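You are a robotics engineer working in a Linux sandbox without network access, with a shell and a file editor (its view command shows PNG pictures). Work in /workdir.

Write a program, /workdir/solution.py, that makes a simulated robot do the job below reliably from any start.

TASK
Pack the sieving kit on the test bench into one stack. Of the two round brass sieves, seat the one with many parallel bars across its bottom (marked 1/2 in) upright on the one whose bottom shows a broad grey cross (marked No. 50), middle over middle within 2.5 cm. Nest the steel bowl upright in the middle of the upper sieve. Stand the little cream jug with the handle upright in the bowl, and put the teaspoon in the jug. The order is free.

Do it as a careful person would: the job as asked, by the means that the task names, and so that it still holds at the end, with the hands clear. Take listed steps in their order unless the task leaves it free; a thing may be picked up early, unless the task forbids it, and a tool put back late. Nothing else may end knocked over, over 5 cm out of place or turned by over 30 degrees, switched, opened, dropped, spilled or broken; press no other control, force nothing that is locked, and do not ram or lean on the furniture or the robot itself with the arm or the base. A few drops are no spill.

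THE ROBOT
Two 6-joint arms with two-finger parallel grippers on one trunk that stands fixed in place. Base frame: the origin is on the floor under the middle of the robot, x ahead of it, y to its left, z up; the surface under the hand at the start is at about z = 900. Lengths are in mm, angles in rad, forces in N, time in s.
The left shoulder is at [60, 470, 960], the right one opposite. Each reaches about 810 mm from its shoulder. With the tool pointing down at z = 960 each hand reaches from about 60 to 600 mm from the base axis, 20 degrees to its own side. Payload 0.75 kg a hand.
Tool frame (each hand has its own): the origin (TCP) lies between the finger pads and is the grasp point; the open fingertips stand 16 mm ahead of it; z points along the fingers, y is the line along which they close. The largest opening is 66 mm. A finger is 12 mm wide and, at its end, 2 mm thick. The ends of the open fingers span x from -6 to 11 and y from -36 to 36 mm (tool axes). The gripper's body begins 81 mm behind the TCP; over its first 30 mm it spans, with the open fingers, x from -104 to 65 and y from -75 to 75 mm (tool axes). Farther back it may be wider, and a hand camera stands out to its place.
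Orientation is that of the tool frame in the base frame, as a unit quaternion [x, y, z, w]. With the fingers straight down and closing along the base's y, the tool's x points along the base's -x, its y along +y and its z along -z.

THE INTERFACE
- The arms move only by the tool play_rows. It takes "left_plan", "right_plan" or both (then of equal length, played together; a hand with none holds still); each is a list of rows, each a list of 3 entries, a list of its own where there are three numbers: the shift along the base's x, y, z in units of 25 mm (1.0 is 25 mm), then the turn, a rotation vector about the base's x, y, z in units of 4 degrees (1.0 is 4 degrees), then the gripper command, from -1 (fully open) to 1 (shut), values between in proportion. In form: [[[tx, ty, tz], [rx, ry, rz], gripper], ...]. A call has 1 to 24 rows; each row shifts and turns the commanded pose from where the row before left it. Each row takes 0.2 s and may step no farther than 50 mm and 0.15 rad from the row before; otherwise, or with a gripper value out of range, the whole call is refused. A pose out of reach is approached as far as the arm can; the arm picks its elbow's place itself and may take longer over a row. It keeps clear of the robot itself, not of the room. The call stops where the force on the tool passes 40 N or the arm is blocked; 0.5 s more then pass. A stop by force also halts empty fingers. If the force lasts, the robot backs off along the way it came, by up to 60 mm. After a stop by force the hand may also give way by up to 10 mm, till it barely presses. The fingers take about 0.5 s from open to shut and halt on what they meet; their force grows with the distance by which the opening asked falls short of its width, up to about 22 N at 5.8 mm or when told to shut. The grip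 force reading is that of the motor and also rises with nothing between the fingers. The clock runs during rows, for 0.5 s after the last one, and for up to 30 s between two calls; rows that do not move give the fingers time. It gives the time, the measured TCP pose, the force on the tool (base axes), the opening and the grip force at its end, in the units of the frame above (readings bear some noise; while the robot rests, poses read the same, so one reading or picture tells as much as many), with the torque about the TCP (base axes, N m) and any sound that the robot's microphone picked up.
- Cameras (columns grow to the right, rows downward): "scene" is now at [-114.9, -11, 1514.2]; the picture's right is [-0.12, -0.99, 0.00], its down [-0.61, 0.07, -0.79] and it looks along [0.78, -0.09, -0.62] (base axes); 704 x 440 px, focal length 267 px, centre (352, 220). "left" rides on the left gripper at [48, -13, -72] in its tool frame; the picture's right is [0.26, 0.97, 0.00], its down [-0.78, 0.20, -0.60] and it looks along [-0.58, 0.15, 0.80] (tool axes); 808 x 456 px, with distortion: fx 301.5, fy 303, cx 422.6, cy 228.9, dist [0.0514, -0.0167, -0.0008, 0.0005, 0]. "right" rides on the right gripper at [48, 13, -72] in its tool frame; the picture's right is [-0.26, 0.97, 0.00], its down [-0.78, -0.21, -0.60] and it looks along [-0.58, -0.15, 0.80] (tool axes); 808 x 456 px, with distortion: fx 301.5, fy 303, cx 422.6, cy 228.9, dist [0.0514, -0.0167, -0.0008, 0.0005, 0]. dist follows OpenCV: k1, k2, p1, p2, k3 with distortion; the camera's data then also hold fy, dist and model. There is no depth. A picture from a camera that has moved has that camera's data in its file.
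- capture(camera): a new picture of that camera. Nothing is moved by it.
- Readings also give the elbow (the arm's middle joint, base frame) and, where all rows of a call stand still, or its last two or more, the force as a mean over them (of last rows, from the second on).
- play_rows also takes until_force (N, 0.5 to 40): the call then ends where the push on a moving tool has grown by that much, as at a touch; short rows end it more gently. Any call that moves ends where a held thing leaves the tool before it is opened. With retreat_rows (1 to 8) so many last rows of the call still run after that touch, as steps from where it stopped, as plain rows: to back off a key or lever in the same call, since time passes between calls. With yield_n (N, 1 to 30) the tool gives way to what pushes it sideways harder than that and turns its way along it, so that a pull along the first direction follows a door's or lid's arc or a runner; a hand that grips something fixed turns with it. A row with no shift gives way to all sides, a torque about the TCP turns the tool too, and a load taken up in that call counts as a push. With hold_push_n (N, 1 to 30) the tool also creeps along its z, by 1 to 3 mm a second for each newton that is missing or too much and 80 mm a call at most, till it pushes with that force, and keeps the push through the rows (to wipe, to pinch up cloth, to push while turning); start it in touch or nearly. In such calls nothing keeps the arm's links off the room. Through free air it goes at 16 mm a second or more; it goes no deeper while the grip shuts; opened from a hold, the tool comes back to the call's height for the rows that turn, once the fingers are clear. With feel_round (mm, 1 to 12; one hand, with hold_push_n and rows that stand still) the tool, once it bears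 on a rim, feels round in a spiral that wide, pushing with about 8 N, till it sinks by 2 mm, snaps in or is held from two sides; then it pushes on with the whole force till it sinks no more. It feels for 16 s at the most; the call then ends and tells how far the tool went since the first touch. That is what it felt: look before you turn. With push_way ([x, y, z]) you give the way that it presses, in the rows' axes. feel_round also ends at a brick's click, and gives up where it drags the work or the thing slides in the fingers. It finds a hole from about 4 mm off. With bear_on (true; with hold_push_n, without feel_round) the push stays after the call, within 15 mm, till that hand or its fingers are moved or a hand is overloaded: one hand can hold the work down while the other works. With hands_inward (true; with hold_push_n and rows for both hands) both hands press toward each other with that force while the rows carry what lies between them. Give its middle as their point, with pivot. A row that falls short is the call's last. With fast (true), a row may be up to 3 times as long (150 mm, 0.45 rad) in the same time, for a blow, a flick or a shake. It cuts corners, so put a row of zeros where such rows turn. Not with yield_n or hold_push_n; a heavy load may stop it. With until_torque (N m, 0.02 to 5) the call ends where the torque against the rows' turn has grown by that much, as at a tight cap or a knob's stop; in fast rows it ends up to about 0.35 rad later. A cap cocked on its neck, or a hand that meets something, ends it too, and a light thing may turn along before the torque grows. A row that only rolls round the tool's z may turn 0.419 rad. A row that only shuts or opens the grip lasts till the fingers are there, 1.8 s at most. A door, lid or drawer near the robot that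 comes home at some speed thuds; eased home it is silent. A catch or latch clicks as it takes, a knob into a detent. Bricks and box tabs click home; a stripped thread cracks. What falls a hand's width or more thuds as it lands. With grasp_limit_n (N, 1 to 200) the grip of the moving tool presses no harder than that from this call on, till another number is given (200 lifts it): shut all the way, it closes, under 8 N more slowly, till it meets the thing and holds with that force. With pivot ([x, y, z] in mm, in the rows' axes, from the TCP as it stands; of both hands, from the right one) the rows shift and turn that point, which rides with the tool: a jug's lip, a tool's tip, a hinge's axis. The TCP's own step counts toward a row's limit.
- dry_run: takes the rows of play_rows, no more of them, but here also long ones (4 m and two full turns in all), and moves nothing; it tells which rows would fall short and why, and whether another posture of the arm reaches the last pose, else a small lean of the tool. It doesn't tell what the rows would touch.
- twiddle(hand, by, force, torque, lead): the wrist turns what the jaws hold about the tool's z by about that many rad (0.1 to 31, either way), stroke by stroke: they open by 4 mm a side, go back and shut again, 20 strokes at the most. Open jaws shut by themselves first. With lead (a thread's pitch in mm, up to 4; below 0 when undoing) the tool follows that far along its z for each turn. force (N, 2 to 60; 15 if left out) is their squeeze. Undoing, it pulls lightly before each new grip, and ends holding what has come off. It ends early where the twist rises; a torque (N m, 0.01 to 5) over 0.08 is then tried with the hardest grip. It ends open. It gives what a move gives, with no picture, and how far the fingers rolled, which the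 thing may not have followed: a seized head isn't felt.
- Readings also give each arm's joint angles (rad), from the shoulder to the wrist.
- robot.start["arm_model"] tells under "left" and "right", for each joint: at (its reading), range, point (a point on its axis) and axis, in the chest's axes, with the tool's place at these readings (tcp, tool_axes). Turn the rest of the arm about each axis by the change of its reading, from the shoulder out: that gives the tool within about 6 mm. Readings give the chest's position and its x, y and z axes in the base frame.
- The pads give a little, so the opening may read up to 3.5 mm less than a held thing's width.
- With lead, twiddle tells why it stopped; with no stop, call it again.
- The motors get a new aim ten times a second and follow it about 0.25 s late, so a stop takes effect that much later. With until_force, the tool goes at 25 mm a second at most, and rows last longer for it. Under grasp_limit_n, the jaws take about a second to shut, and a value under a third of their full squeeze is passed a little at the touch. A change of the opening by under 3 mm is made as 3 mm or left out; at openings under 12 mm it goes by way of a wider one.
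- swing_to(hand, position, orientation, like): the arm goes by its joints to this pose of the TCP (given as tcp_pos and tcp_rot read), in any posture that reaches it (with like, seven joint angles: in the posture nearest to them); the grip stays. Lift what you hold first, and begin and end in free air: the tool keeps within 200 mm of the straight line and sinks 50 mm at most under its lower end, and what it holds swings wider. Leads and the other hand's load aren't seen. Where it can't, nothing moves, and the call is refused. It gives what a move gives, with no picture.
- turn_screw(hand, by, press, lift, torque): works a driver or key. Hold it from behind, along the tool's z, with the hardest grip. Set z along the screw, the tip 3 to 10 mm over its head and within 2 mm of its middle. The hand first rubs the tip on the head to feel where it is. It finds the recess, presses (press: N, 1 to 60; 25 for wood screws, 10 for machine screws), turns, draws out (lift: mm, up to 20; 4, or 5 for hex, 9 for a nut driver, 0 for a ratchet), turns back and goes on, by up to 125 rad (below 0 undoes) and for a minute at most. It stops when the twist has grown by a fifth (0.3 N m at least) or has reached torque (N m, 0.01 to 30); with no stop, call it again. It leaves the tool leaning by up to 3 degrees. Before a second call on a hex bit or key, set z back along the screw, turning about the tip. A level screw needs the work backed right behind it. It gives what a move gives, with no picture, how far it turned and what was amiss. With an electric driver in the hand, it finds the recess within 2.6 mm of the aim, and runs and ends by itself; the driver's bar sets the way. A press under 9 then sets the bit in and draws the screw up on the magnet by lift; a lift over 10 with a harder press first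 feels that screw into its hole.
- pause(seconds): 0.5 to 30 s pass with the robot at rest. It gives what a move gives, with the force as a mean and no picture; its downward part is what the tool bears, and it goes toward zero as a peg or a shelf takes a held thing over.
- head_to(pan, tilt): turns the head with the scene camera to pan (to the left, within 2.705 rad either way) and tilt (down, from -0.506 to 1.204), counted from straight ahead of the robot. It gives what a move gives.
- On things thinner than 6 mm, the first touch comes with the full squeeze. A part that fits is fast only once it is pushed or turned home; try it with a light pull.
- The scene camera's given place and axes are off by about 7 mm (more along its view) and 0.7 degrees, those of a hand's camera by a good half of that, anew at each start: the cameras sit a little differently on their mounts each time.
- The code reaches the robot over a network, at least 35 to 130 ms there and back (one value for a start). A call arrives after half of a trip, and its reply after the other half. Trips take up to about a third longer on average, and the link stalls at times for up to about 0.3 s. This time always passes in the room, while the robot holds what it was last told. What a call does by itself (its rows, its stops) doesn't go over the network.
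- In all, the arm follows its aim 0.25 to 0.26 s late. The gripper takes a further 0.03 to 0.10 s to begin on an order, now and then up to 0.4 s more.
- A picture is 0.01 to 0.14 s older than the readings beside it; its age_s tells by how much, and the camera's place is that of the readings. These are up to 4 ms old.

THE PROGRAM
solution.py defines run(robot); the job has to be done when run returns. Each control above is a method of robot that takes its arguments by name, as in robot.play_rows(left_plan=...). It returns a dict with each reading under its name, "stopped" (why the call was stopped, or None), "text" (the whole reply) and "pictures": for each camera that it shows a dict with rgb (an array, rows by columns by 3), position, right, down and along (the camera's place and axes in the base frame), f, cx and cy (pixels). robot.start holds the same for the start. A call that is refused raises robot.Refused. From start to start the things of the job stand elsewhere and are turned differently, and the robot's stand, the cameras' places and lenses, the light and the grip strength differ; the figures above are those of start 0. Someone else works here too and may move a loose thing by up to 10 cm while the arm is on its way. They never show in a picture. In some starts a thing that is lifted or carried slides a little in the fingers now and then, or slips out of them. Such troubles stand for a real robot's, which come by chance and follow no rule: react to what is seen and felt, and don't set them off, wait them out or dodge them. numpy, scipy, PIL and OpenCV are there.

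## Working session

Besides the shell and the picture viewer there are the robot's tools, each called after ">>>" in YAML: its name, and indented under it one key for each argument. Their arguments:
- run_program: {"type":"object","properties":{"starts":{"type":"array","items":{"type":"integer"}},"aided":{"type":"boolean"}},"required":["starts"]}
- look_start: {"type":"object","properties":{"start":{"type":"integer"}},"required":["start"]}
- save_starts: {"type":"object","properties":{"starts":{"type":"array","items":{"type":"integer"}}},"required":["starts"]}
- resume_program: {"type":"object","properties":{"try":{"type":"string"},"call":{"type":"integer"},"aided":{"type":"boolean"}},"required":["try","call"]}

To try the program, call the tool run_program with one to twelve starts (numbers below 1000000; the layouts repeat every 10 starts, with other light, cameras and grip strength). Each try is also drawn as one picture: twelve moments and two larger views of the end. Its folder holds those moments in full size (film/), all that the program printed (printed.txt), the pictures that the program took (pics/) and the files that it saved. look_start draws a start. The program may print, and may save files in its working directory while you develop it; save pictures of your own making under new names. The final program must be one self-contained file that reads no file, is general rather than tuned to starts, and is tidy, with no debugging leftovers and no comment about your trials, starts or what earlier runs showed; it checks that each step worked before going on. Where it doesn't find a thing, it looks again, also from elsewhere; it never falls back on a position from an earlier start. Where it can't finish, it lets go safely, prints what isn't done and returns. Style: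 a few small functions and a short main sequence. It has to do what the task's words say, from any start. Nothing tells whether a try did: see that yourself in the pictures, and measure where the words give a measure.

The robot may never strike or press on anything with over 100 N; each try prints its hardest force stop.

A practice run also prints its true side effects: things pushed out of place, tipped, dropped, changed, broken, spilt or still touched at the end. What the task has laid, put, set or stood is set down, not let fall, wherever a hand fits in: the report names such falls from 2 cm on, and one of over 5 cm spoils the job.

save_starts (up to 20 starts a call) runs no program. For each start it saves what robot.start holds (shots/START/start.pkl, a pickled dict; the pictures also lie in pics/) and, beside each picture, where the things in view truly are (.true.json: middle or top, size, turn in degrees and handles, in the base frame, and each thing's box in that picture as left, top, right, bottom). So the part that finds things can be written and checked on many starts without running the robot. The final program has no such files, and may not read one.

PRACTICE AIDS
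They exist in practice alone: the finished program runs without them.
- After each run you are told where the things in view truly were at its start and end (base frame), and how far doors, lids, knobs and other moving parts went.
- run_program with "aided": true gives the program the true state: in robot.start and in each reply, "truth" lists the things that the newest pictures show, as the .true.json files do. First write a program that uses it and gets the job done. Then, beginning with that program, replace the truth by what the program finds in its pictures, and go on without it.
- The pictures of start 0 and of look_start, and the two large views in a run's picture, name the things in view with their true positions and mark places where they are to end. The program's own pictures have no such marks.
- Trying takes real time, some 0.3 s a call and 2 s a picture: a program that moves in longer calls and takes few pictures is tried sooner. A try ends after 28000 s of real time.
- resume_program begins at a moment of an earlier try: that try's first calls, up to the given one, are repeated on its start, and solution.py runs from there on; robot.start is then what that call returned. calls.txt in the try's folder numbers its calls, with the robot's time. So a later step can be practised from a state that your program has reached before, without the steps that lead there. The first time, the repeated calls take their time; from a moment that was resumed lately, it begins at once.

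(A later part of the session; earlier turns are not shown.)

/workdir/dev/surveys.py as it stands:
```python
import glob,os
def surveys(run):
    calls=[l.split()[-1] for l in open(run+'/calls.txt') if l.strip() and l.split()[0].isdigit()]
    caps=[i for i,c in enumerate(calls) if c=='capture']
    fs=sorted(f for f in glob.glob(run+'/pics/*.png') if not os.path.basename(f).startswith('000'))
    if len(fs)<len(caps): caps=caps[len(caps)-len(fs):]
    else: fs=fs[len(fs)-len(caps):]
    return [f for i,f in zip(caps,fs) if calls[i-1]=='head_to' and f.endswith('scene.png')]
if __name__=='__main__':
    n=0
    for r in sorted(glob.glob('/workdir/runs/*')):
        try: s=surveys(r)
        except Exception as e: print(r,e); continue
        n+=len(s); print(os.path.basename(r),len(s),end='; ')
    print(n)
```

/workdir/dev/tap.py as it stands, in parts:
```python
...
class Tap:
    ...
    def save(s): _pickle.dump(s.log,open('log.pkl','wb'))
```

>>> run_program:
  starts: [226,227,228,229,230,231]

```text
start 226: the program ran to its end; ended at 224 s after 161 calls; force stops 0; side effects: none; picture: runs/069_start226/film.png
truly, at the start (base frame, mm): test sieve middle [430.0, 210.0, 926.0], turned 0.0 degrees; test sieve middle [421.0, -28.0, 926.0], turned 178.0 degrees; weighing bowl middle [399.0, -454.0, 930.0], turned 146.0 degrees; creamer jug middle [412.0, -250.0, 937.0], turned 0.0 degrees; teaspoon middle [438.0, -176.0, 907.0], turned 1.0 degrees; pan of damp stone middle [410.0, 440.0, 952.0], turned -87.0 degrees; pan of damp stone middle [410.0, 440.0, 917.0], turned -90.0 degrees; tin of asphalt binder middle [410.0, 610.0, 927.0], turned 0.0 degrees; sample cup middle [560.0, 440.0, 955.0], turned 0.0 degrees; sample oven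 power switch middle [506.0, 665.0, 957.0], turned to -12.0 degrees (shut -12.0, open 12.0); bench balance tare key middle [549.0, -455.0, 938.0], slid to -0.0 (shut 0.0, open 3.0); asphalt core middle [410.0, 720.0, 931.0], turned 0.0 degrees; sample oven door middle [495.0, 773.0, 1137.0], turned to 0.0 degrees (shut 0.0, open 110.0); gauge plunger middle [655.0, -100.0, 1093.0], slid to -0.0 (shut 0.0, open 75.0); bench balance middle [660.0, -390.0, 929.0], turned -90.0 degrees
truly, at the end (base frame, mm): test sieve middle [419.0, -33.0, 978.0], turned -36.0 degrees; test sieve middle [421.0, -28.0, 926.0], turned 178.0 degrees; weighing bowl middle [416.0, -25.0, 986.0], turned -166.0 degrees; creamer jug middle [423.0, -17.0, 997.0], turned 22.0 degrees; teaspoon middle [419.0, -2.0, 1028.0], turned -103.0 degrees; pan of damp stone middle [410.0, 440.0, 952.0], turned -87.0 degrees; pan of damp stone middle [410.0, 440.0, 917.0], turned -90.0 degrees; tin of asphalt binder middle [410.0, 610.0, 927.0], turned 0.0 degrees; bench balance tare key middle [549.0, -455.0, 938.0], slid to -0.0 (shut 0.0, open 3.0); asphalt core middle [410.0, 720.0, 931.0], turned 0.0 degrees; sample cup middle [560.0, 440.0, 955.0], turned 0.0 degrees; sample oven power switch middle [506.0, 665.0, 957.0], turned to -12.0 degrees (shut -12.0, open 12.0); sample oven door middle [495.0, 773.0, 1137.0], turned to 0.0 degrees (shut 0.0, open 110.0)
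truly, parts that move: sample oven power switch turns from -12 (shut) to 12 (open) degrees: -12 at the start, -12 to -12 on the way, -12 at the end; bench balance tare key slides from 0 (shut) to 3 (open) mm: -0 at the start, -0 to -0 on the way, -0 at the end; sample oven door turns from 0 (shut) to 110 (open) degrees: 0 at the start, 0 to 0 on the way, 0 at the end; gauge plunger slides from 0 (shut) to 75 (open) mm: -0 at the start, -0 to -0 on the way, -0 at the end; hot plate dial turns from 0 (shut) to 140 (open) degrees: 0 at the start, 0 to 0 on the way, 0 at the end; bags drawer slides from 0 (shut) to 368 (open) mm: 0 at the start, 0 to 0 on the way, 0 at the end; discs drawer slides from 0 (shut) to 368 (open) mm: 0 at the start, 0 to 0 on the way, 0 at the end

start 227: the program ran to its end; ended at 224 s after 158 calls; force stops 0; side effects: none; picture: runs/069_start227/film.png
truly, at the start (base frame, mm): test sieve middle [455.0, 266.0, 926.0], turned 178.0 degrees; test sieve middle [484.0, 40.0, 926.0], turned 89.0 degrees; weighing bowl middle [452.0, -395.0, 930.0], turned 92.0 degrees; creamer jug middle [465.0, -216.0, 937.0], turned 4.0 degrees; teaspoon middle [460.0, -115.0, 907.0], turned 0.0 degrees; pan of damp stone middle [460.0, 490.0, 952.0], turned -87.0 degrees; pan of damp stone middle [460.0, 490.0, 917.0], turned -90.0 degrees; tin of asphalt binder middle [460.0, 660.0, 927.0], turned 0.0 degrees; sample cup middle [610.0, 490.0, 955.0], turned 0.0 degrees; asphalt core middle [460.0, 770.0, 931.0], turned 0.0 degrees; bench balance tare key middle [599.0, -405.0, 938.0], slid to -0.0 (shut 0.0, open 3.0); sample oven door middle [545.0, 823.0, 1137.0], turned to 0.0 degrees (shut 0.0, open 110.0)
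truly, at the end (base frame, mm): test sieve middle [485.0, 38.0, 978.0], turned 145.0 degrees; test sieve middle [484.0, 40.0, 926.0], turned 89.0 degrees; weighing bowl middle [487.0, 44.0, 986.0], turned 105.0 degrees; creamer jug middle [492.0, 51.0, 997.0], turned 22.0 degrees; teaspoon middle [484.0, 61.0, 1022.0], turned -109.0 degrees; pan of damp stone middle [460.0, 490.0, 952.0], turned -87.0 degrees; pan of damp stone middle [460.0, 490.0, 917.0], turned -90.0 degrees; tin of asphalt binder middle [460.0, 660.0, 927.0], turned 0.0 degrees; sample cup middle [610.0, 490.0, 955.0], turned 0.0 degrees; bench balance tare key middle [599.0, -405.0, 938.0], slid to -0.0 (shut 0.0, open 3.0); asphalt core middle [460.0, 770.0, 931.0], turned 0.0 degrees; sample oven power switch middle [556.0, 715.0, 957.0], turned to -12.0 degrees (shut -12.0, open 12.0)
truly, parts that move: bench balance tare key slides from 0 (shut) to 3 (open) mm: -0 at the start, -0 to -0 on the way, -0 at the end; sample oven door turns from 0 (shut) to 110 (open) degrees: 0 at the start, 0 to 0 on the way, 0 at the end; sample oven power switch turns from -12 (shut) to 12 (open) degrees: -12 at the start, -12 to -12 on the way, -12 at the end; hot plate dial turns from 0 (shut) to 140 (open) degrees: 0 at the start, 0 to 0 on the way, 0 at the end; gauge plunger slides from 0 (shut) to 75 (open) mm: -0 at the start, -0 to -0 on the way, -0 at the end; bags drawer slides from 0 (shut) to 368 (open) mm: 0 at the start, 0 to 0 on the way, 0 at the end

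start 228: the program ran to its end; ended at 221 s after 159 calls; force stops 0; side effects: none; picture: runs/069_start228/film.png
truly, at the start (base frame, mm): test sieve middle [422.0, 214.0, 926.0], turned -94.0 degrees; test sieve middle [395.0, -25.0, 926.0], turned -95.0 degrees; weighing bowl middle [389.0, -426.0, 930.0], turned -84.0 degrees; creamer jug middle [412.0, -250.0, 937.0], turned 0.0 degrees; teaspoon middle [410.0, -165.0, 907.0], turned 0.0 degrees; pan of damp stone middle [410.0, 440.0, 952.0], turned -87.0 degrees; pan of damp stone middle [410.0, 440.0, 917.0], turned -90.0 degrees; tin of asphalt binder middle [410.0, 610.0, 927.0], turned 0.0 degrees; sample cup middle [560.0, 440.0, 955.0], turned 0.0 degrees; sample oven power switch middle [506.0, 665.0, 957.0], turned to -12.0 degrees (shut -12.0, open 12.0); asphalt core middle [410.0, 720.0, 931.0], turned 0.0 degrees; sample oven door middle [495.0, 773.0, 1137.0], turned to 0.0 degrees (shut 0.0, open 110.0); gauge plunger middle [655.0, -100.0, 1093.0], slid to -0.0 (shut 0.0, open 75.0); bench balance tare key middle [549.0, -455.0, 938.0], slid to -0.0 (shut 0.0, open 3.0)
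truly, at the end (base frame, mm): test sieve middle [394.0, -28.0, 978.0], turned -111.0 degrees; test sieve middle [395.0, -25.0, 926.0], turned -95.0 degrees; weighing bowl middle [390.0, -23.0, 986.0], turned -36.0 degrees; creamer jug middle [400.0, -18.0, 997.0], turned 23.0 degrees; teaspoon middle [397.0, -9.0, 1022.0], turned -129.0 degrees; pan of damp stone middle [410.0, 440.0, 952.0], turned -87.0 degrees; pan of damp stone middle [410.0, 440.0, 917.0], turned -90.0 degrees; tin of asphalt binder middle [410.0, 610.0, 927.0], turned 0.0 degrees; bench balance tare key middle [549.0, -455.0, 938.0], slid to -0.0 (shut 0.0, open 3.0); asphalt core middle [410.0, 720.0, 931.0], turned 0.0 degrees; sample cup middle [560.0, 440.0, 955.0], turned 0.0 degrees; sample oven power switch middle [506.0, 665.0, 957.0], turned to -12.0 degrees (shut -12.0, open 12.0); sample oven door middle [495.0, 773.0, 1137.0], turned to 0.0 degrees (shut 0.0, open 110.0)
truly, parts that move: sample oven power switch turns from -12 (shut) to 12 (open) degrees: -12 at the start, -12 to -12 on the way, -12 at the end; sample oven door turns from 0 (shut) to 110 (open) degrees: 0 at the start, 0 to 0 on the way, 0 at the end; gauge plunger slides from 0 (shut) to 75 (open) mm: -0 at the start, -0 to -0 on the way, -0 at the end; bench balance tare key slides from 0 (shut) to 3 (open) mm: -0 at the start, -0 to -0 on the way, -0 at the end; hot plate dial turns from 0 (shut) to 140 (open) degrees: 0 at the start, 0 to 0 on the way, 0 at the end; bags drawer slides from 0 (shut) to 368 (open) mm: 0 at the start, 0 to 0 on the way, 0 at the end

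start 229: the program ran to its end; ended at 223 s after 161 calls; force stops 0; side effects: none; picture: runs/069_start229/film.png
truly, at the start (base frame, mm): test sieve middle [515.0, 219.0, 926.0], turned -3.0 degrees; test sieve middle [492.0, -19.0, 926.0], turned -82.0 degrees; weighing bowl middle [458.0, -425.0, 930.0], turned 93.0 degrees; creamer jug middle [462.0, -250.0, 937.0], turned 0.0 degrees; teaspoon middle [460.0, -165.0, 907.0], turned 0.0 degrees; pan of damp stone middle [460.0, 440.0, 952.0], turned -87.0 degrees; pan of damp stone middle [460.0, 440.0, 917.0], turned -90.0 degrees; tin of asphalt binder middle [460.0, 610.0, 927.0], turned 0.0 degrees; asphalt core middle [460.0, 720.0, 931.0], turned 0.0 degrees; sample cup middle [610.0, 440.0, 955.0], turned 0.0 degrees; sample oven power switch middle [556.0, 665.0, 957.0], turned to -12.0 degrees (shut -12.0, open 12.0); sample oven door middle [545.0, 773.0, 1137.0], turned to 0.0 degrees (shut 0.0, open 110.0); bench balance tare key middle [599.0, -455.0, 938.0], slid to -0.0 (shut 0.0, open 3.0)
truly, at the end (base frame, mm): test sieve middle [487.0, -21.0, 978.0], turned -36.0 degrees; test sieve middle [492.0, -19.0, 926.0], turned -82.0 degrees; weighing bowl middle [487.0, -18.0, 986.0], turned 115.0 degrees; creamer jug middle [497.0, -15.0, 997.0], turned 20.0 degrees; teaspoon middle [494.0, -6.0, 1022.0], turned -114.0 degrees; pan of damp stone middle [460.0, 440.0, 952.0], turned -87.0 degrees; pan of damp stone middle [460.0, 440.0, 917.0], turned -90.0 degrees; tin of asphalt binder middle [460.0, 610.0, 927.0], turned 0.0 degrees; asphalt core middle [460.0, 720.0, 931.0], turned 0.0 degrees; sample oven power switch middle [556.0, 665.0, 957.0], turned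 to -12.0 degrees (shut -12.0, open 12.0); bench balance tare key middle [599.0, -455.0, 938.0], slid to -0.0 (shut 0.0, open 3.0); sample oven door middle [545.0, 773.0, 1137.0], turned to 0.0 degrees (shut 0.0, open 110.0); sample cup middle [610.0, 440.0, 955.0], turned 0.0 degrees
truly, parts that move: sample oven power switch turns from -12 (shut) to 12 (open) degrees: -12 at the start, -12 to -12 on the way, -12 at the end; sample oven door turns from 0 (shut) to 110 (open) degrees: 0 at the start, 0 to 0 on the way, 0 at the end; bench balance tare key slides from 0 (shut) to 3 (open) mm: -0 at the start, -0 to -0 on the way, -0 at the end; hot plate dial turns from 0 (shut) to 140 (open) degrees: 0 at the start, 0 to 0 on the way, 0 at the end; gauge plunger slides from 0 (shut) to 75 (open) mm: -0 at the start, -0 to -0 on the way, -0 at the end; bags drawer slides from 0 (shut) to 368 (open) mm: 0 at the start, 0 to 0 on the way, 0 at the end

start 230: the program ran to its end; ended at 230 s after 160 calls; force stops 0; side effects: none; picture: runs/069_start230/film.png
truly, at the start (base frame, mm): test sieve middle [447.0, 255.0, 926.0], turned 179.0 degrees; test sieve middle [450.0, 13.0, 926.0], turned 0.0 degrees; weighing bowl middle [445.0, -297.0, 930.0], turned 0.0 degrees; creamer jug middle [412.0, -200.0, 937.0], turned 0.0 degrees; teaspoon middle [410.0, -115.0, 907.0], turned 0.0 degrees; pan of damp stone middle [410.0, 490.0, 952.0], turned -87.0 degrees; pan of damp stone middle [410.0, 490.0, 917.0], turned -90.0 degrees; tin of asphalt binder middle [410.0, 660.0, 927.0], turned 0.0 degrees; sample cup middle [560.0, 490.0, 955.0], turned 0.0 degrees; gauge plunger middle [655.0, -50.0, 1093.0], slid to -0.0 (shut 0.0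, open 75.0); asphalt core middle [410.0, 770.0, 931.0], turned 0.0 degrees; bench balance tare key middle [549.0, -405.0, 938.0], slid to -0.0 (shut 0.0, open 3.0); sample oven door middle [495.0, 823.0, 1137.0], turned to 0.0 degrees (shut 0.0, open 110.0); hot plate dial middle [584.0, 235.0, 939.0], turned to 0.0 degrees (shut 0.0, open 140.0)
truly, at the end (base frame, mm): test sieve middle [446.0, 12.0, 978.0], turned 132.0 degrees; test sieve middle [450.0, 13.0, 926.0], turned 0.0 degrees; weighing bowl middle [445.0, 15.0, 986.0], turned 2.0 degrees; creamer jug middle [456.0, 22.0, 997.0], turned 20.0 degrees; teaspoon middle [453.0, 36.0, 1027.0], turned -108.0 degrees; pan of damp stone middle [410.0, 490.0, 952.0], turned -87.0 degrees; pan of damp stone middle [410.0, 490.0, 917.0], turned -90.0 degrees; tin of asphalt binder middle [410.0, 660.0, 927.0], turned 0.0 degrees; bench balance tare key middle [549.0, -405.0, 938.0], slid to -0.0 (shut 0.0, open 3.0); sample cup middle [560.0, 490.0, 955.0], turned 0.0 degrees; sample oven door middle [495.0, 823.0, 1137.0], turned to 0.0 degrees (shut 0.0, open 110.0)
truly, parts that move: gauge plunger slides from 0 (shut) to 75 (open) mm: -0 at the start, -0 to -0 on the way, -0 at the end; bench balance tare key slides from 0 (shut) to 3 (open) mm: -0 at the start, -0 to -0 on the way, -0 at the end; sample oven door turns from 0 (shut) to 110 (open) degrees: 0 at the start, 0 to 0 on the way, 0 at the end; hot plate dial turns from 0 (shut) to 140 (open) degrees: 0 at the start, 0 to 0 on the way, 0 at the end; bags drawer slides from 0 (shut) to 368 (open) mm: 0 at the start, 0 to 0 on the way, 0 at the end; sample oven power switch turns from -12 (shut) to 12 (open) degrees: -12 at the start, -12 to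 -12 on the way, -12 at the end

start 231: the program ran to its end; ended at 220 s after 158 calls; force stops 0; side effects: none; picture: runs/069_start231/film.png
truly, at the start (base frame, mm): test sieve middle [427.0, 249.0, 926.0], turned 179.0 degrees; test sieve middle [430.0, 30.0, 926.0], turned 0.0 degrees; weighing bowl middle [400.0, -377.0, 930.0], turned -115.0 degrees; creamer jug middle [381.0, -224.0, 937.0], turned 3.0 degrees; teaspoon middle [410.0, -115.0, 907.0], turned 0.0 degrees; pan of damp stone middle [410.0, 490.0, 952.0], turned -87.0 degrees; pan of damp stone middle [410.0, 490.0, 917.0], turned -90.0 degrees; tin of asphalt binder middle [410.0, 660.0, 927.0], turned 0.0 degrees; sample cup middle [560.0, 490.0, 955.0], turned 0.0 degrees; sample oven power switch middle [506.0, 715.0, 957.0], turned to -12.0 degrees (shut -12.0, open 12.0); asphalt core middle [410.0, 770.0, 931.0], turned 0.0 degrees; bench balance tare key middle [549.0, -405.0, 938.0], slid to -0.0 (shut 0.0, open 3.0); sample oven door middle [495.0, 823.0, 1137.0], turned to 0.0 degrees (shut 0.0, open 110.0); gauge plunger middle [655.0, -50.0, 1093.0], slid to -0.0 (shut 0.0, open 75.0); hot plate dial middle [584.0, 235.0, 939.0], turned to 0.0 degrees (shut 0.0, open 140.0)
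truly, at the end (base frame, mm): test sieve middle [422.0, 28.0, 978.0], turned 161.0 degrees; test sieve middle [430.0, 30.0, 926.0], turned 0.0 degrees; weighing bowl middle [423.0, 32.0, 986.0], turned -93.0 degrees; creamer jug middle [431.0, 39.0, 997.0], turned 23.0 degrees; teaspoon middle [428.0, 52.0, 1027.0], turned -103.0 degrees; pan of damp stone middle [410.0, 490.0, 952.0], turned -87.0 degrees; pan of damp stone middle [410.0, 490.0, 917.0], turned -90.0 degrees; tin of asphalt binder middle [410.0, 660.0, 927.0], turned 0.0 degrees; sample cup middle [560.0, 490.0, 955.0], turned 0.0 degrees; bench balance tare key middle [549.0, -405.0, 938.0], slid to -0.0 (shut 0.0, open 3.0); asphalt core middle [410.0, 770.0, 931.0], turned 0.0 degrees; sample oven door middle [495.0, 823.0, 1137.0], turned to 0.0 degrees (shut 0.0, open 110.0)
truly, parts that move: sample oven power switch turns from -12 (shut) to 12 (open) degrees: -12 at the start, -12 to -12 on the way, -12 at the end; bench balance tare key slides from 0 (shut) to 3 (open) mm: -0 at the start, -0 to -0 on the way, -0 at the end; sample oven door turns from 0 (shut) to 110 (open) degrees: 0 at the start, 0 to 0 on the way, 0 at the end; gauge plunger slides from 0 (shut) to 75 (open) mm: -0 at the start, -0 to -0 on the way, -0 at the end; hot plate dial turns from 0 (shut) to 140 (open) degrees: 0 at the start, 0 to 0 on the way, 0 at the end; bags drawer slides from 0 (shut) to 368 (open) mm: 0 at the start, 0 to 0 on the way, 0 at the end
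```

>>> run_program:
  starts: [232,233,234,235,236,237]

```text
start 232: the program ran to its end; ended at 272 s after 192 calls; force stops 0; side effects: none; picture: runs/070_start232/film.png
truly, at the start (base frame, mm): test sieve middle [480.0, 210.0, 926.0], turned 0.0 degrees; test sieve middle [442.0, -18.0, 926.0], turned -85.0 degrees; weighing bowl middle [438.0, -396.0, 930.0], turned 172.0 degrees; creamer jug middle [394.0, -242.0, 937.0], turned 98.0 degrees; teaspoon middle [460.0, -165.0, 907.0], turned 0.0 degrees; pan of damp stone middle [460.0, 440.0, 952.0], turned -87.0 degrees; pan of damp stone middle [460.0, 440.0, 917.0], turned -90.0 degrees; tin of asphalt binder middle [460.0, 610.0, 927.0], turned 0.0 degrees; asphalt core middle [460.0, 720.0, 931.0], turned 0.0 degrees; sample cup middle [610.0, 440.0, 955.0], turned 0.0 degrees; sample oven power switch middle [556.0, 665.0, 957.0], turned to -12.0 degrees (shut -12.0, open 12.0); sample oven door middle [545.0, 773.0, 1137.0], turned to 0.0 degrees (shut 0.0, open 110.0); bench balance tare key middle [599.0, -455.0, 938.0], slid to -0.0 (shut 0.0, open 3.0)
truly, at the end (base frame, mm): test sieve middle [447.0, -21.0, 978.0], turned 8.0 degrees; test sieve middle [442.0, -18.0, 926.0], turned -85.0 degrees; weighing bowl middle [444.0, -28.0, 986.0], turned -139.0 degrees; creamer jug middle [441.0, -16.0, 997.0], turned 93.0 degrees; teaspoon middle [454.0, -20.0, 1023.0], turned -135.0 degrees; pan of damp stone middle [460.0, 440.0, 952.0], turned -87.0 degrees; pan of damp stone middle [460.0, 440.0, 917.0], turned -90.0 degrees; tin of asphalt binder middle [460.0, 610.0, 927.0], turned 0.0 degrees; asphalt core middle [460.0, 720.0, 931.0], turned 0.0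 degrees; sample oven power switch middle [556.0, 665.0, 957.0], turned to -12.0 degrees (shut -12.0, open 12.0); sample cup middle [610.0, 440.0, 955.0], turned 0.0 degrees; bench balance tare key middle [599.0, -455.0, 938.0], slid to -0.0 (shut 0.0, open 3.0); sample oven door middle [545.0, 773.0, 1137.0], turned to 0.0 degrees (shut 0.0, open 110.0)
truly, parts that move: sample oven power switch turns from -12 (shut) to 12 (open) degrees: -12 at the start, -12 to -12 on the way, -12 at the end; sample oven door turns from 0 (shut) to 110 (open) degrees: 0 at the start, 0 to 0 on the way, 0 at the end; bench balance tare key slides from 0 (shut) to 3 (open) mm: -0 at the start, -0 to -0 on the way, -0 at the end; hot plate dial turns from 0 (shut) to 140 (open) degrees: 0 at the start, 0 to 0 on the way, 0 at the end; gauge plunger slides from 0 (shut) to 75 (open) mm: -0 at the start, -0 to -0 on the way, -0 at the end; bags drawer slides from 0 (shut) to 368 (open) mm: 0 at the start, 0 to 0 on the way, 0 at the end
Looking again: stopped in row 9 (right hand): the held thing left the tool; the commanded pose is now the measured one

start 233: the program ran to its end; ended at 226 s after 159 calls; force stops 0; side effects: none; picture: runs/070_start233/film.png
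truly, at the start (base frame, mm): test sieve middle [451.0, 265.0, 926.0], turned -89.0 degrees; test sieve middle [401.0, 28.0, 926.0], turned 98.0 degrees; weighing bowl middle [445.0, -297.0, 930.0], turned 0.0 degrees; creamer jug middle [412.0, -200.0, 937.0], turned 0.0 degrees; teaspoon middle [427.0, -114.0, 907.0], turned -2.0 degrees; gauge plunger middle [655.0, -50.0, 1093.0], slid to -0.0 (shut 0.0, open 75.0); hot plate dial middle [584.0, 235.0, 939.0], turned to 0.0 degrees (shut 0.0, open 140.0)
truly, at the end (base frame, mm): test sieve middle [398.0, 23.0, 978.0], turned -99.0 degrees; test sieve middle [401.0, 28.0, 926.0], turned 98.0 degrees; weighing bowl middle [393.0, 24.0, 986.0], turned 32.0 degrees; creamer jug middle [399.0, 34.0, 997.0], turned 31.0 degrees; teaspoon middle [394.0, 42.0, 1023.0], turned -94.0 degrees; pan of damp stone middle [410.0, 490.0, 952.0], turned -87.0 degrees; pan of damp stone middle [410.0, 490.0, 917.0], turned -90.0 degrees; tin of asphalt binder middle [410.0, 660.0, 927.0], turned 0.0 degrees; sample cup middle [560.0, 490.0, 955.0], turned 0.0 degrees; bench balance tare key middle [549.0, -405.0, 938.0], slid to -0.0 (shut 0.0, open 3.0); sample oven door middle [495.0, 823.0, 1137.0], turned to 0.0 degrees (shut 0.0, open 110.0)
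truly, parts that move: gauge plunger slides from 0 (shut) to 75 (open) mm: -0 at the start, -0 to -0 on the way, -0 at the end; hot plate dial turns from 0 (shut) to 140 (open) degrees: 0 at the start, 0 to 0 on the way, 0 at the end; sample oven door turns from 0 (shut) to 110 (open) degrees: 0 at the start, 0 to 0 on the way, 0 at the end; bench balance tare key slides from 0 (shut) to 3 (open) mm: -0 at the start, -0 to -0 on the way, -0 at the end; sample oven power switch turns from -12 (shut) to 12 (open) degrees: -12 at the start, -12 to -12 on the way, -12 at the end; bags drawer slides from 0 (shut) to 368 (open) mm: 0 at the start, 0 to 0 on the way, 0 at the end; discs drawer slides from 0 (shut) to 368 (open) mm: 0 at the start, 0 to 0 on the way, 0 at the end

start 234: the program ran to its end; ended at 494 s after 366 calls; force stops 0; side effects: none; picture: runs/070_start234/film.png
truly, at the start (base frame, mm): test sieve middle [530.0, 260.0, 926.0], turned 0.0 degrees; test sieve middle [496.0, 23.0, 926.0], turned -87.0 degrees; weighing bowl middle [545.0, -297.0, 930.0], turned 0.0 degrees; creamer jug middle [512.0, -200.0, 937.0], turned 0.0 degrees; teaspoon middle [469.0, -138.0, 907.0], turned 180.0 degrees; pan of damp stone middle [510.0, 490.0, 952.0], turned -87.0 degrees; pan of damp stone middle [510.0, 490.0, 917.0], turned -90.0 degrees; tin of asphalt binder middle [510.0, 660.0, 927.0], turned 0.0 degrees; sample cup middle [660.0, 490.0, 955.0], turned 0.0 degrees; asphalt core middle [510.0, 770.0, 931.0], turned 0.0 degrees; sample oven power switch middle [606.0, 715.0, 957.0], turned to -12.0 degrees (shut -12.0, open 12.0)
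truly, at the end (base frame, mm): test sieve middle [495.0, 20.0, 978.0], turned -28.0 degrees; test sieve middle [496.0, 23.0, 926.0], turned -87.0 degrees; weighing bowl middle [502.0, 23.0, 986.0], turned 13.0 degrees; creamer jug middle [510.0, 26.0, 997.0], turned 15.0 degrees; teaspoon middle [487.0, -161.0, 907.0], turned -140.0 degrees; pan of damp stone middle [510.0, 490.0, 952.0], turned -87.0 degrees; pan of damp stone middle [510.0, 490.0, 917.0], turned -90.0 degrees; tin of asphalt binder middle [510.0, 660.0, 927.0], turned 0.0 degrees
truly, parts that move: sample oven power switch turns from -12 (shut) to 12 (open) degrees: -12 at the start, -12 to -12 on the way, -12 at the end; hot plate dial turns from 0 (shut) to 140 (open) degrees: 0 at the start, 0 to 0 on the way, 0 at the end; gauge plunger slides from 0 (shut) to 75 (open) mm: -0 at the start, -0 to -0 on the way, -0 at the end; bench balance tare key slides from 0 (shut) to 3 (open) mm: -0 at the start, -0 to -0 on the way, -0 at the end; bags drawer slides from 0 (shut) to 368 (open) mm: 0 at the start, 0 to 0 on the way, 0 at the end; discs drawer slides from 0 (shut) to 368 (open) mm: 0 at the start, 0 to 0 on the way, 0 at the end
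Looking again: stopped in row 7 (right hand): the held thing left the tool; the commanded pose is now the measured one
Looking again: the fingers missed the teaspoon
Looking again: the teaspoon is not to be seen
Looking again: the fingers missed the teaspoon
Looking again: the teaspoon is not to be seen
Looking again: the teaspoon is not to be seen
Looking again: the teaspoon is not to be seen
Looking again: the teaspoon is not to be seen
Looking again: the fingers missed the teaspoon
Looking again: the teaspoon is not to be seen
Not done: the teaspoon has not been seen in the jug

start 235: the program ran to its end; ended at 619 s after 456 calls; force stops 0; side effects: none; picture: runs/070_start235/film.png
truly, at the start (base frame, mm): test sieve middle [427.0, 200.0, 926.0], turned -90.0 degrees; test sieve middle [423.0, -19.0, 926.0], turned -89.0 degrees; weighing bowl middle [388.0, -403.0, 930.0], turned 41.0 degrees; creamer jug middle [412.0, -250.0, 937.0], turned 0.0 degrees; teaspoon middle [445.0, -174.0, 907.0], turned 171.0 degrees; pan of damp stone middle [410.0, 440.0, 952.0], turned -87.0 degrees; pan of damp stone middle [410.0, 440.0, 917.0], turned -90.0 degrees; tin of asphalt binder middle [410.0, 610.0, 927.0], turned 0.0 degrees; sample cup middle [560.0, 440.0, 955.0], turned 0.0 degrees; asphalt core middle [410.0, 720.0, 931.0], turned 0.0 degrees; sample oven door middle [495.0, 773.0, 1137.0], turned to 0.0 degrees (shut 0.0, open 110.0); bench balance tare key middle [549.0, -455.0, 938.0], slid to -0.0 (shut 0.0, open 3.0); gauge plunger middle [655.0, -100.0, 1093.0], slid to -0.0 (shut 0.0, open 75.0); bench balance middle [660.0, -390.0, 929.0], turned -90.0 degrees
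truly, at the end (base frame, mm): test sieve middle [420.0, -22.0, 978.0], turned -120.0 degrees; test sieve middle [423.0, -18.0, 926.0], turned -89.0 degrees; weighing bowl middle [422.0, -22.0, 986.0], turned 122.0 degrees; creamer jug middle [430.0, -14.0, 997.0], turned 28.0 degrees; teaspoon middle [452.0, -201.0, 907.0], turned -142.0 degrees; pan of damp stone middle [410.0, 440.0, 952.0], turned -87.0 degrees; pan of damp stone middle [410.0, 440.0, 917.0], turned -90.0 degrees; tin of asphalt binder middle [410.0, 610.0, 927.0], turned 0.0 degrees; bench balance tare key middle [549.0, -455.0, 938.0], slid to -0.0 (shut 0.0, open 3.0); asphalt core middle [410.0, 720.0, 931.0], turned 0.0 degrees; sample cup middle [560.0, 440.0, 955.0], turned 0.0 degrees; sample oven power switch middle [506.0, 665.0, 957.0], turned to -12.0 degrees (shut -12.0, open 12.0); sample oven door middle [495.0, 773.0, 1137.0], turned to 0.0 degrees (shut 0.0, open 110.0)
truly, parts that move: sample oven door turns from 0 (shut) to 110 (open) degrees: 0 at the start, 0 to 0 on the way, 0 at the end; bench balance tare key slides from 0 (shut) to 3 (open) mm: -0 at the start, -0 to -0 on the way, -0 at the end; gauge plunger slides from 0 (shut) to 75 (open) mm: -0 at the start, -0 to -0 on the way, -0 at the end; sample oven power switch turns from -12 (shut) to 12 (open) degrees: -12 at the start, -12 to -12 on the way, -12 at the end; hot plate dial turns from 0 (shut) to 140 (open) degrees: 0 at the start, 0 to 0 on the way, 0 at the end; bags drawer slides from 0 (shut) to 368 (open) mm: 0 at the start, 0 to 0 on the way, 0 at the end; discs drawer slides from 0 (shut) to 368 (open) mm: 0 at the start, 0 to 0 on the way, 0 at the end
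Looking again: stopped in row 10 (right hand): the held thing left the tool; the commanded pose is now the measured one
Looking again: the fingers missed the teaspoon
Looking again: the fingers missed the teaspoon
Looking again: the fingers missed the teaspoon
Looking again: the fingers missed the teaspoon
Looking again: the teaspoon is not to be seen
Looking again: the teaspoon is not to be seen
Looking again: the fingers missed the teaspoon
Looking again: the teaspoon is not to be seen
Looking again: the teaspoon is not to be seen
Not done: the teaspoon has not been seen in the jug

start 236: the program ran to its end; ended at 274 s after 198 calls; force stops 0; side effects: none; picture: runs/070_start236/film.png
truly, at the start (base frame, mm): test sieve middle [430.0, 210.0, 926.0], turned 0.0 degrees; test sieve middle [421.0, -28.0, 926.0], turned 178.0 degrees; weighing bowl middle [399.0, -454.0, 930.0], turned 146.0 degrees; creamer jug middle [412.0, -250.0, 937.0], turned 0.0 degrees; teaspoon middle [438.0, -176.0, 907.0], turned 1.0 degrees; pan of damp stone middle [410.0, 440.0, 952.0], turned -87.0 degrees; pan of damp stone middle [410.0, 440.0, 917.0], turned -90.0 degrees; tin of asphalt binder middle [410.0, 610.0, 927.0], turned 0.0 degrees; bench balance tare key middle [549.0, -455.0, 938.0], slid to -0.0 (shut 0.0, open 3.0); sample cup middle [560.0, 440.0, 955.0], turned 0.0 degrees; sample oven power switch middle [506.0, 665.0, 957.0], turned to -12.0 degrees (shut -12.0, open 12.0); asphalt core middle [410.0, 720.0, 931.0], turned 0.0 degrees; sample oven door middle [495.0, 773.0, 1137.0], turned to 0.0 degrees (shut 0.0, open 110.0); bench balance middle [660.0, -390.0, 929.0], turned -90.0 degrees; gauge plunger middle [655.0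, -100.0, 1093.0], slid to -0.0 (shut 0.0, open 75.0)
truly, at the end (base frame, mm): test sieve middle [420.0, -29.0, 978.0], turned -35.0 degrees; test sieve middle [421.0, -28.0, 926.0], turned 178.0 degrees; weighing bowl middle [425.0, -35.0, 986.0], turned -168.0 degrees; creamer jug middle [433.0, -29.0, 997.0], turned 20.0 degrees; teaspoon middle [422.0, -18.0, 1022.0], turned -92.0 degrees; pan of damp stone middle [410.0, 440.0, 952.0], turned -87.0 degrees; pan of damp stone middle [410.0, 440.0, 917.0], turned -90.0 degrees; tin of asphalt binder middle [410.0, 610.0, 927.0], turned 0.0 degrees; bench balance tare key middle [549.0, -455.0, 938.0], slid to -0.0 (shut 0.0, open 3.0); sample cup middle [560.0, 440.0, 955.0], turned 0.0 degrees; sample oven power switch middle [506.0, 665.0, 957.0], turned to -12.0 degrees (shut -12.0, open 12.0); sample oven door middle [495.0, 773.0, 1137.0], turned to 0.0 degrees (shut 0.0, open 110.0)
truly, parts that move: bench balance tare key slides from 0 (shut) to 3 (open) mm: -0 at the start, -0 to -0 on the way, -0 at the end; sample oven power switch turns from -12 (shut) to 12 (open) degrees: -12 at the start, -12 to -12 on the way, -12 at the end; sample oven door turns from 0 (shut) to 110 (open) degrees: 0 at the start, 0 to 0 on the way, 0 at the end; gauge plunger slides from 0 (shut) to 75 (open) mm: -0 at the start, -0 to -0 on the way, -0 at the end; hot plate dial turns from 0 (shut) to 140 (open) degrees: 0 at the start, 0 to 0 on the way, 0 at the end; bags drawer slides from 0 (shut) to 368 (open) mm: 0 at the start, 0 to 0 on the way, 0 at the end
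Looking again: the teaspoon is not to be seen
Lifting again: the bowl does not sit in the middle

start 237: the program ran to its end; ended at 292 s after 208 calls; force stops 0; side effects: none; picture: runs/070_start237/film.png
truly, at the start (base frame, mm): test sieve middle [455.0, 266.0, 926.0], turned 178.0 degrees; test sieve middle [484.0, 40.0, 926.0], turned 89.0 degrees; weighing bowl middle [452.0, -395.0, 930.0], turned 92.0 degrees; creamer jug middle [465.0, -216.0, 937.0], turned 4.0 degrees; teaspoon middle [460.0, -115.0, 907.0], turned 0.0 degrees; pan of damp stone middle [460.0, 490.0, 952.0], turned -87.0 degrees; pan of damp stone middle [460.0, 490.0, 917.0], turned -90.0 degrees; tin of asphalt binder middle [460.0, 660.0, 927.0], turned 0.0 degrees; sample cup middle [610.0, 490.0, 955.0], turned 0.0 degrees; asphalt core middle [460.0, 770.0, 931.0], turned 0.0 degrees; bench balance tare key middle [599.0, -405.0, 938.0], slid to -0.0 (shut 0.0, open 3.0); sample oven door middle [545.0, 823.0, 1137.0], turned to 0.0 degrees (shut 0.0, open 110.0); gauge plunger middle [705.0, -50.0, 1093.0], slid to -0.0 (shut 0.0, open 75.0)
truly, at the end (base frame, mm): test sieve middle [485.0, 36.0, 978.0], turned 145.0 degrees; test sieve middle [484.0, 40.0, 926.0], turned 89.0 degrees; weighing bowl middle [487.0, 40.0, 986.0], turned 106.0 degrees; creamer jug middle [494.0, 45.0, 997.0], turned 21.0 degrees; teaspoon middle [491.0, 54.0, 1022.0], turned -121.0 degrees; pan of damp stone middle [460.0, 490.0, 952.0], turned -87.0 degrees; pan of damp stone middle [460.0, 490.0, 917.0], turned -90.0 degrees; tin of asphalt binder middle [460.0, 660.0, 927.0], turned 0.0 degrees; sample cup middle [610.0, 490.0, 955.0], turned 0.0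 degrees; bench balance tare key middle [599.0, -405.0, 938.0], slid to -0.0 (shut 0.0, open 3.0); sample oven power switch middle [556.0, 715.0, 957.0], turned to -12.0 degrees (shut -12.0, open 12.0)
truly, parts that move: bench balance tare key slides from 0 (shut) to 3 (open) mm: -0 at the start, -0 to -0 on the way, -0 at the end; sample oven door turns from 0 (shut) to 110 (open) degrees: 0 at the start, 0 to 0 on the way, 0 at the end; gauge plunger slides from 0 (shut) to 75 (open) mm: -0 at the start, -0 to -0 on the way, -0 at the end; sample oven power switch turns from -12 (shut) to 12 (open) degrees: -12 at the start, -12 to -12 on the way, -12 at the end; hot plate dial turns from 0 (shut) to 140 (open) degrees: 0 at the start, 0 to 0 on the way, 0 at the end; bags drawer slides from 0 (shut) to 368 (open) mm: 0 at the start, 0 to 0 on the way, 0 at the end
Looking again: stopped in row 7 (left hand): the held thing left the tool; the commanded pose is now the measured one
Looking again: stopped in row 7 (left hand): the held thing left the tool; the commanded pose is now the measured one
```

```bash
cd /workdir; for s in 234 235; do ls runs/070_start$s/pics | grep png | sed 's/.png//; s/_scene/s/; s/_left/l/; s/_right/r/' | tr '\n' ' '; echo; done; cd dev; python3 -c "
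import surveys
for s in (234,235): print([f[-13:-10] for f in surveys.surveys('/workdir/runs/070_start%d'%s)])"
```

```text
000l 000r 000s 004s 006s 007l 009s 010l 013s 014r 017r 022r 043s 045s 046l 048s 049l 052s 053r 054r 057r 062r 081s 083s 084l 086s 087l 090s 091r 092r 095r 101s 103s 104l 106s 107l 110s 111r 112r 115r 120r 136s 138s 139r 142s 143l 145l 156s 157r 160s 161r 164s 165r 174s 176s 177l 180s 181r 184r 195s 196l 199s 200l 203s 204l 212s 214s 215l 218s 219r 221r 232s 233l 236s 237l 240s 241l 248s 250s 251l 253s 254l 257s 258r 259r 262r 267s 269s 270l 272s 273l 276s 277r 278r 281r 286s 288s 289r 291s 292r 295s 296l 297l 304l 308s 310s 311r 313s 314r 318s 319l 320l 327l 331s 333s 334l 336s 337l 340s 341r 342r 345r 349r 364s 366s 367r 369s 370r 373s 374l 375l 382l 386s 
000l 000r 000s 004s 006s 007l 009s 010l 013s 014r 017r 021r 035s 036l 038s 039l 046s 047l 055s 056l 060s 062s 063r 066s 067l 069l 081s 082r 085s 086r 090s 091r 101s 103s 104l 107s 108r 110r 121s 122l 125s 126l 129s 130l 138s 140s 141l 144s 145r 147r 162s 165r 168r 185s 187s 188l 191s 192r 194r 203s 204l 207s 208l 211s 212l 219s 221s 222l 224s 225l 228s 229r 230r 233r 237r 253s 255s 256l 258s 259l 263s 264r 265r 268r 271r 286s 288s 289l 291s 292l 296s 297r 298r 302r 306r 321s 323s 324l 326s 327l 331s 332r 333r 336r 339r 354s 356s 357l 359s 360l 364s 365r 366r 369r 374s 376s 377r 379s 380r 383s 384l 385l 392l 396s 398s 399l 401s 402l 406s 407r 408r 412r 423r 439s 441s 442l 444s 445l 449s 450r 451r 454r 459s 461s 462l 464s 465l 468s 469r 470r 475r 478r 483s 
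['004', '043', '081', '101', '136', '174', '212', '248', '267', '286', '308', '331', '364', '386']
['004', '060', '101', '138', '162', '185', '219', '253', '286', '321', '354', '374', '396', '439', '459', '483']
```

View /workdir/runs/070_start234/film.png

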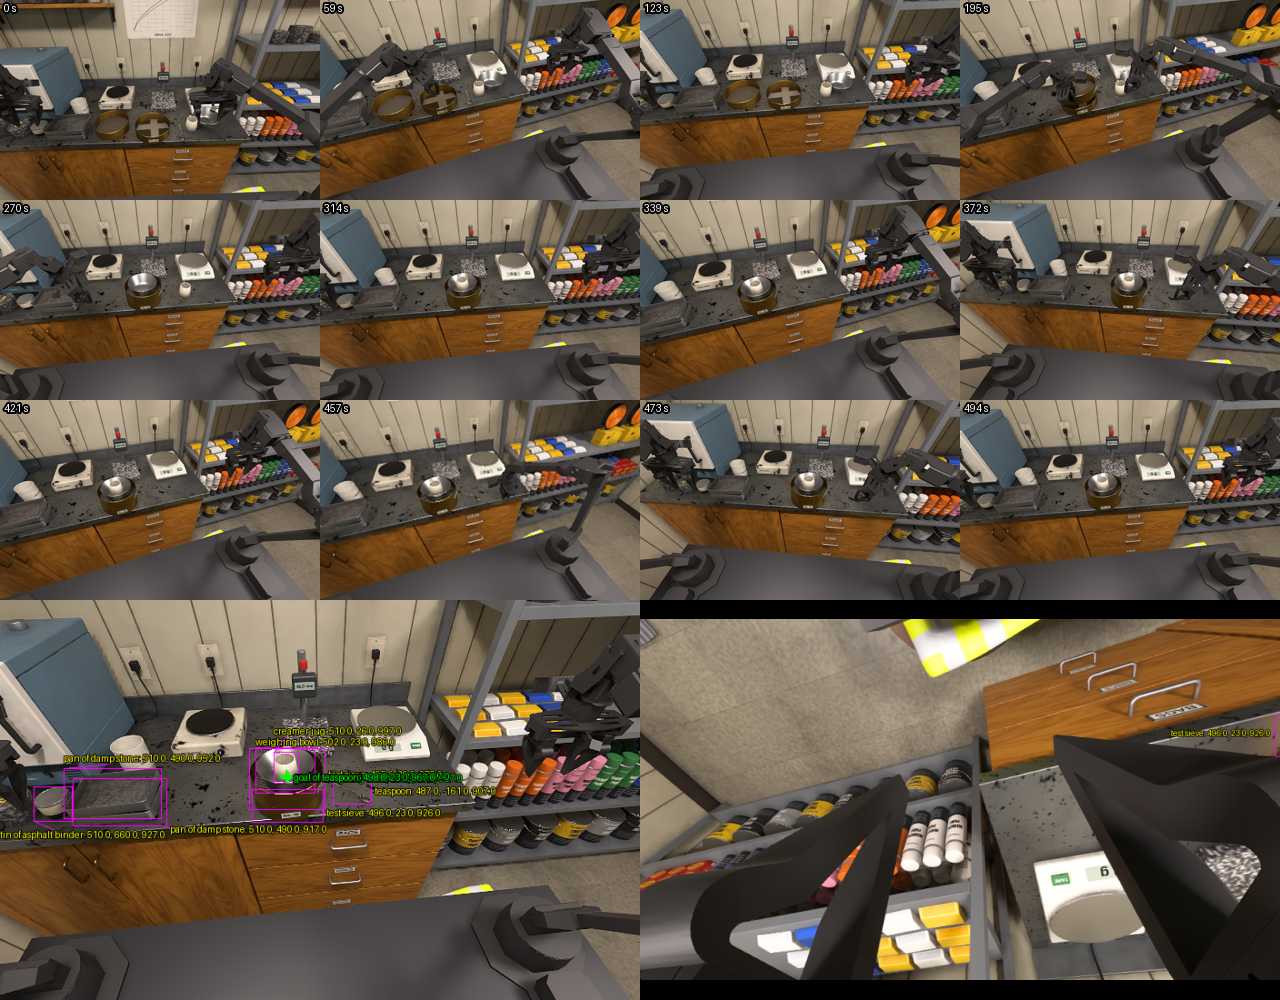

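```bash
cd /workdir; cat > /tmp/m2.py <<'E'
import sys
from PIL import Image, ImageDraw
run=sys.argv[1]; C=int(sys.argv[2]); fs=sys.argv[3:]; W,H=1600//C,int(1600/C*.62)
im=Image.new('RGB',(C*W,H*((len(fs)+C-1)//C)))
for k,f in enumerate(fs):
    name={'s':'scene','l':'left','r':'right'}[f[-1]]
    t=Image.open('/workdir/runs/%s/pics/%s_%s.png'%(run,f[:-1],name))
    t=t.crop((260,100,500,250)) if name=='scene' else t.crop((80,0,760,422))
    t=t.resize((W,H),Image.BICUBIC); ImageDraw.Draw(t).text((4,4),f,fill='yellow'); im.paste(t,((k%C)*W,(k//C)*H))
im.save('/tmp/m.png')
E
python3 /tmp/m2.py 070_start234 4 004s 017r 022r 043s 054r 057r 062r 081s 092r 095r 115r 120r 248s 259r 262r 267s 278r 281r 342r 345r 349r 364s 375l 382l
```

```text
(no output)
```

View /tmp/m.png

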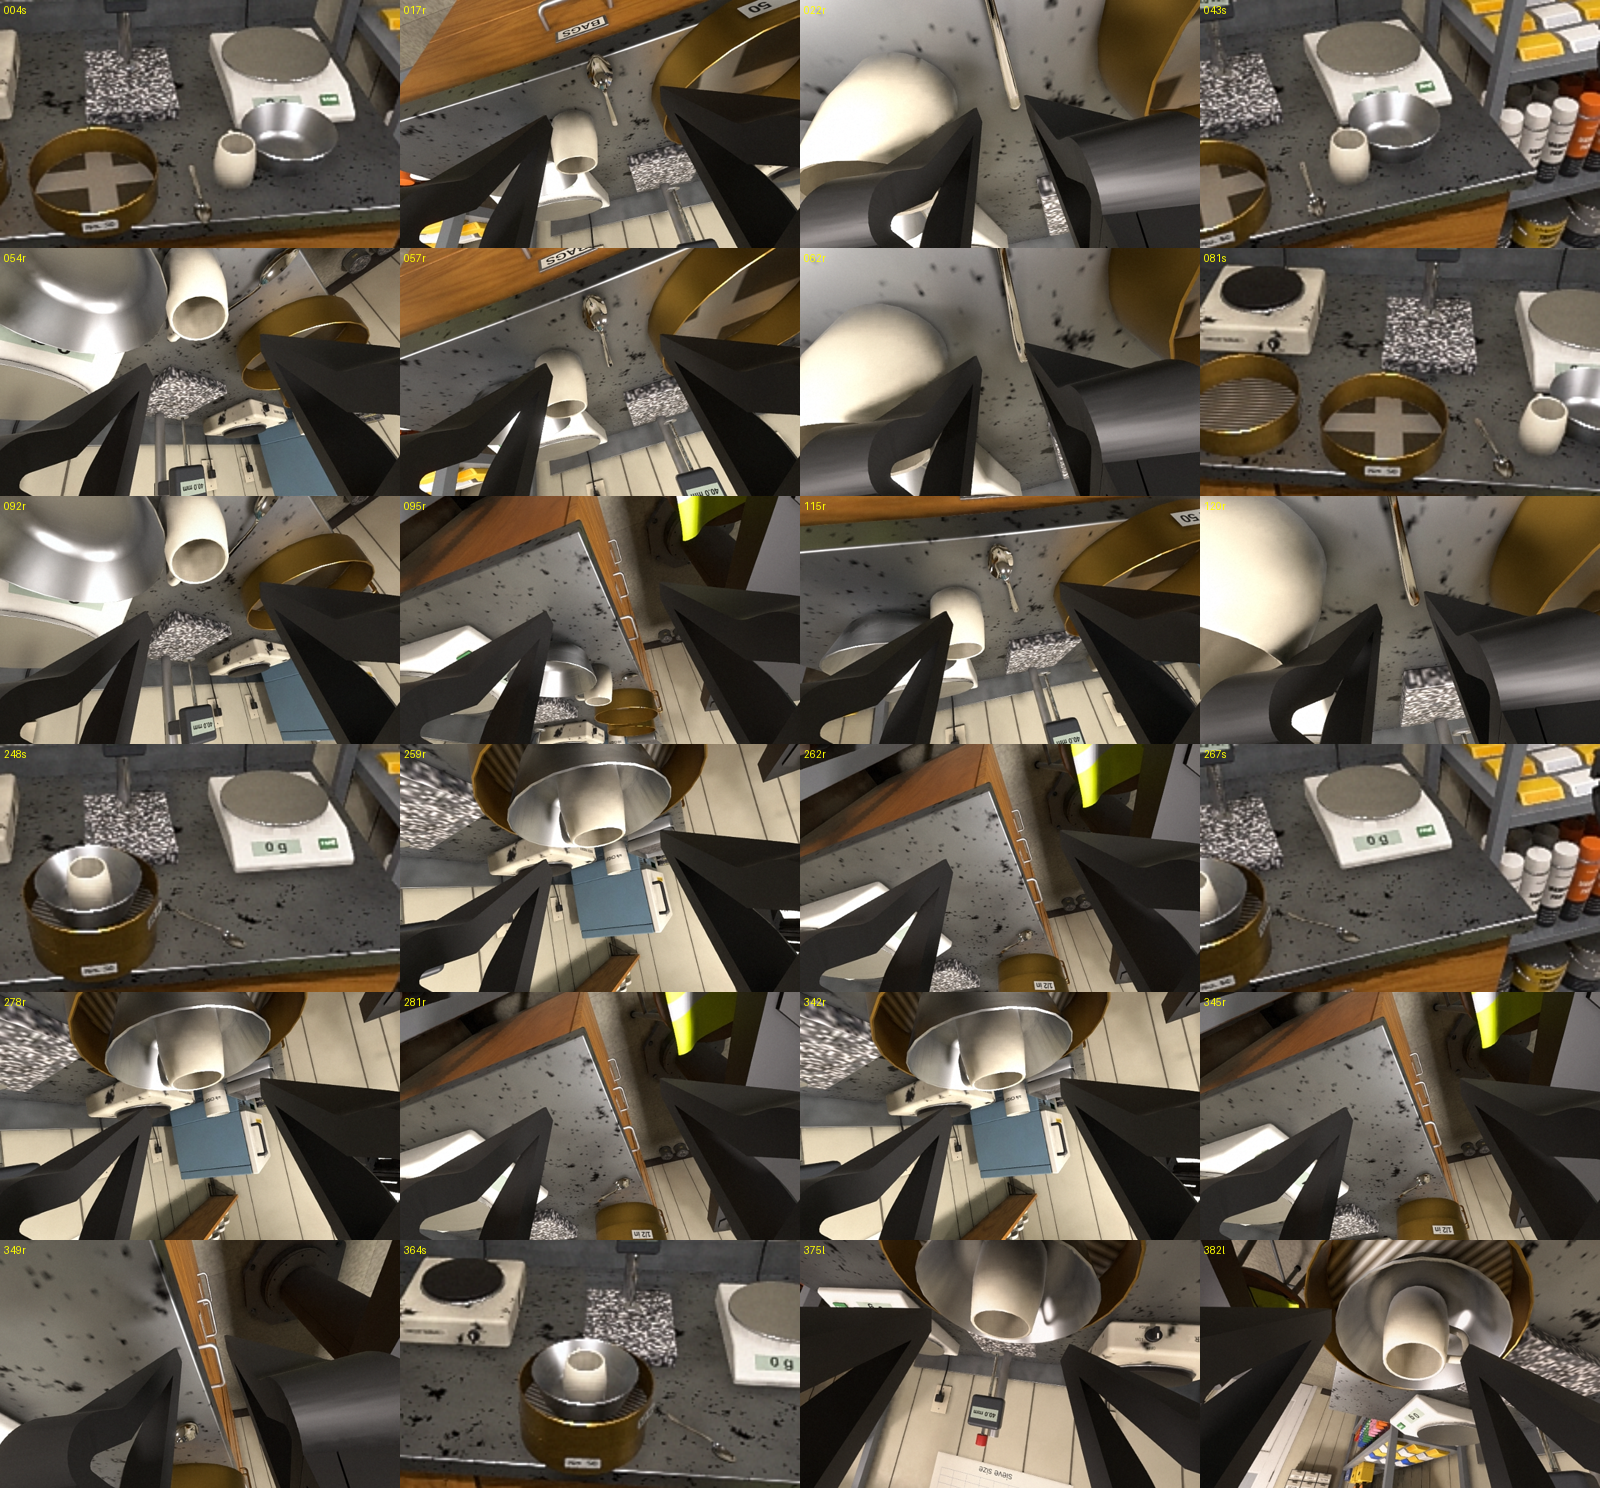

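```bash
cd /workdir; python3 /tmp/m2.py 070_start235 4 004s 017r 021r 035s 036l 046s 055s 060s 138s 145r 147r 162s 165r 168r 185s 219s 233r 237r 268r 271r 302r 306r 336r 339r 354s 369r 412r 423r
```

```text
(no output)
```

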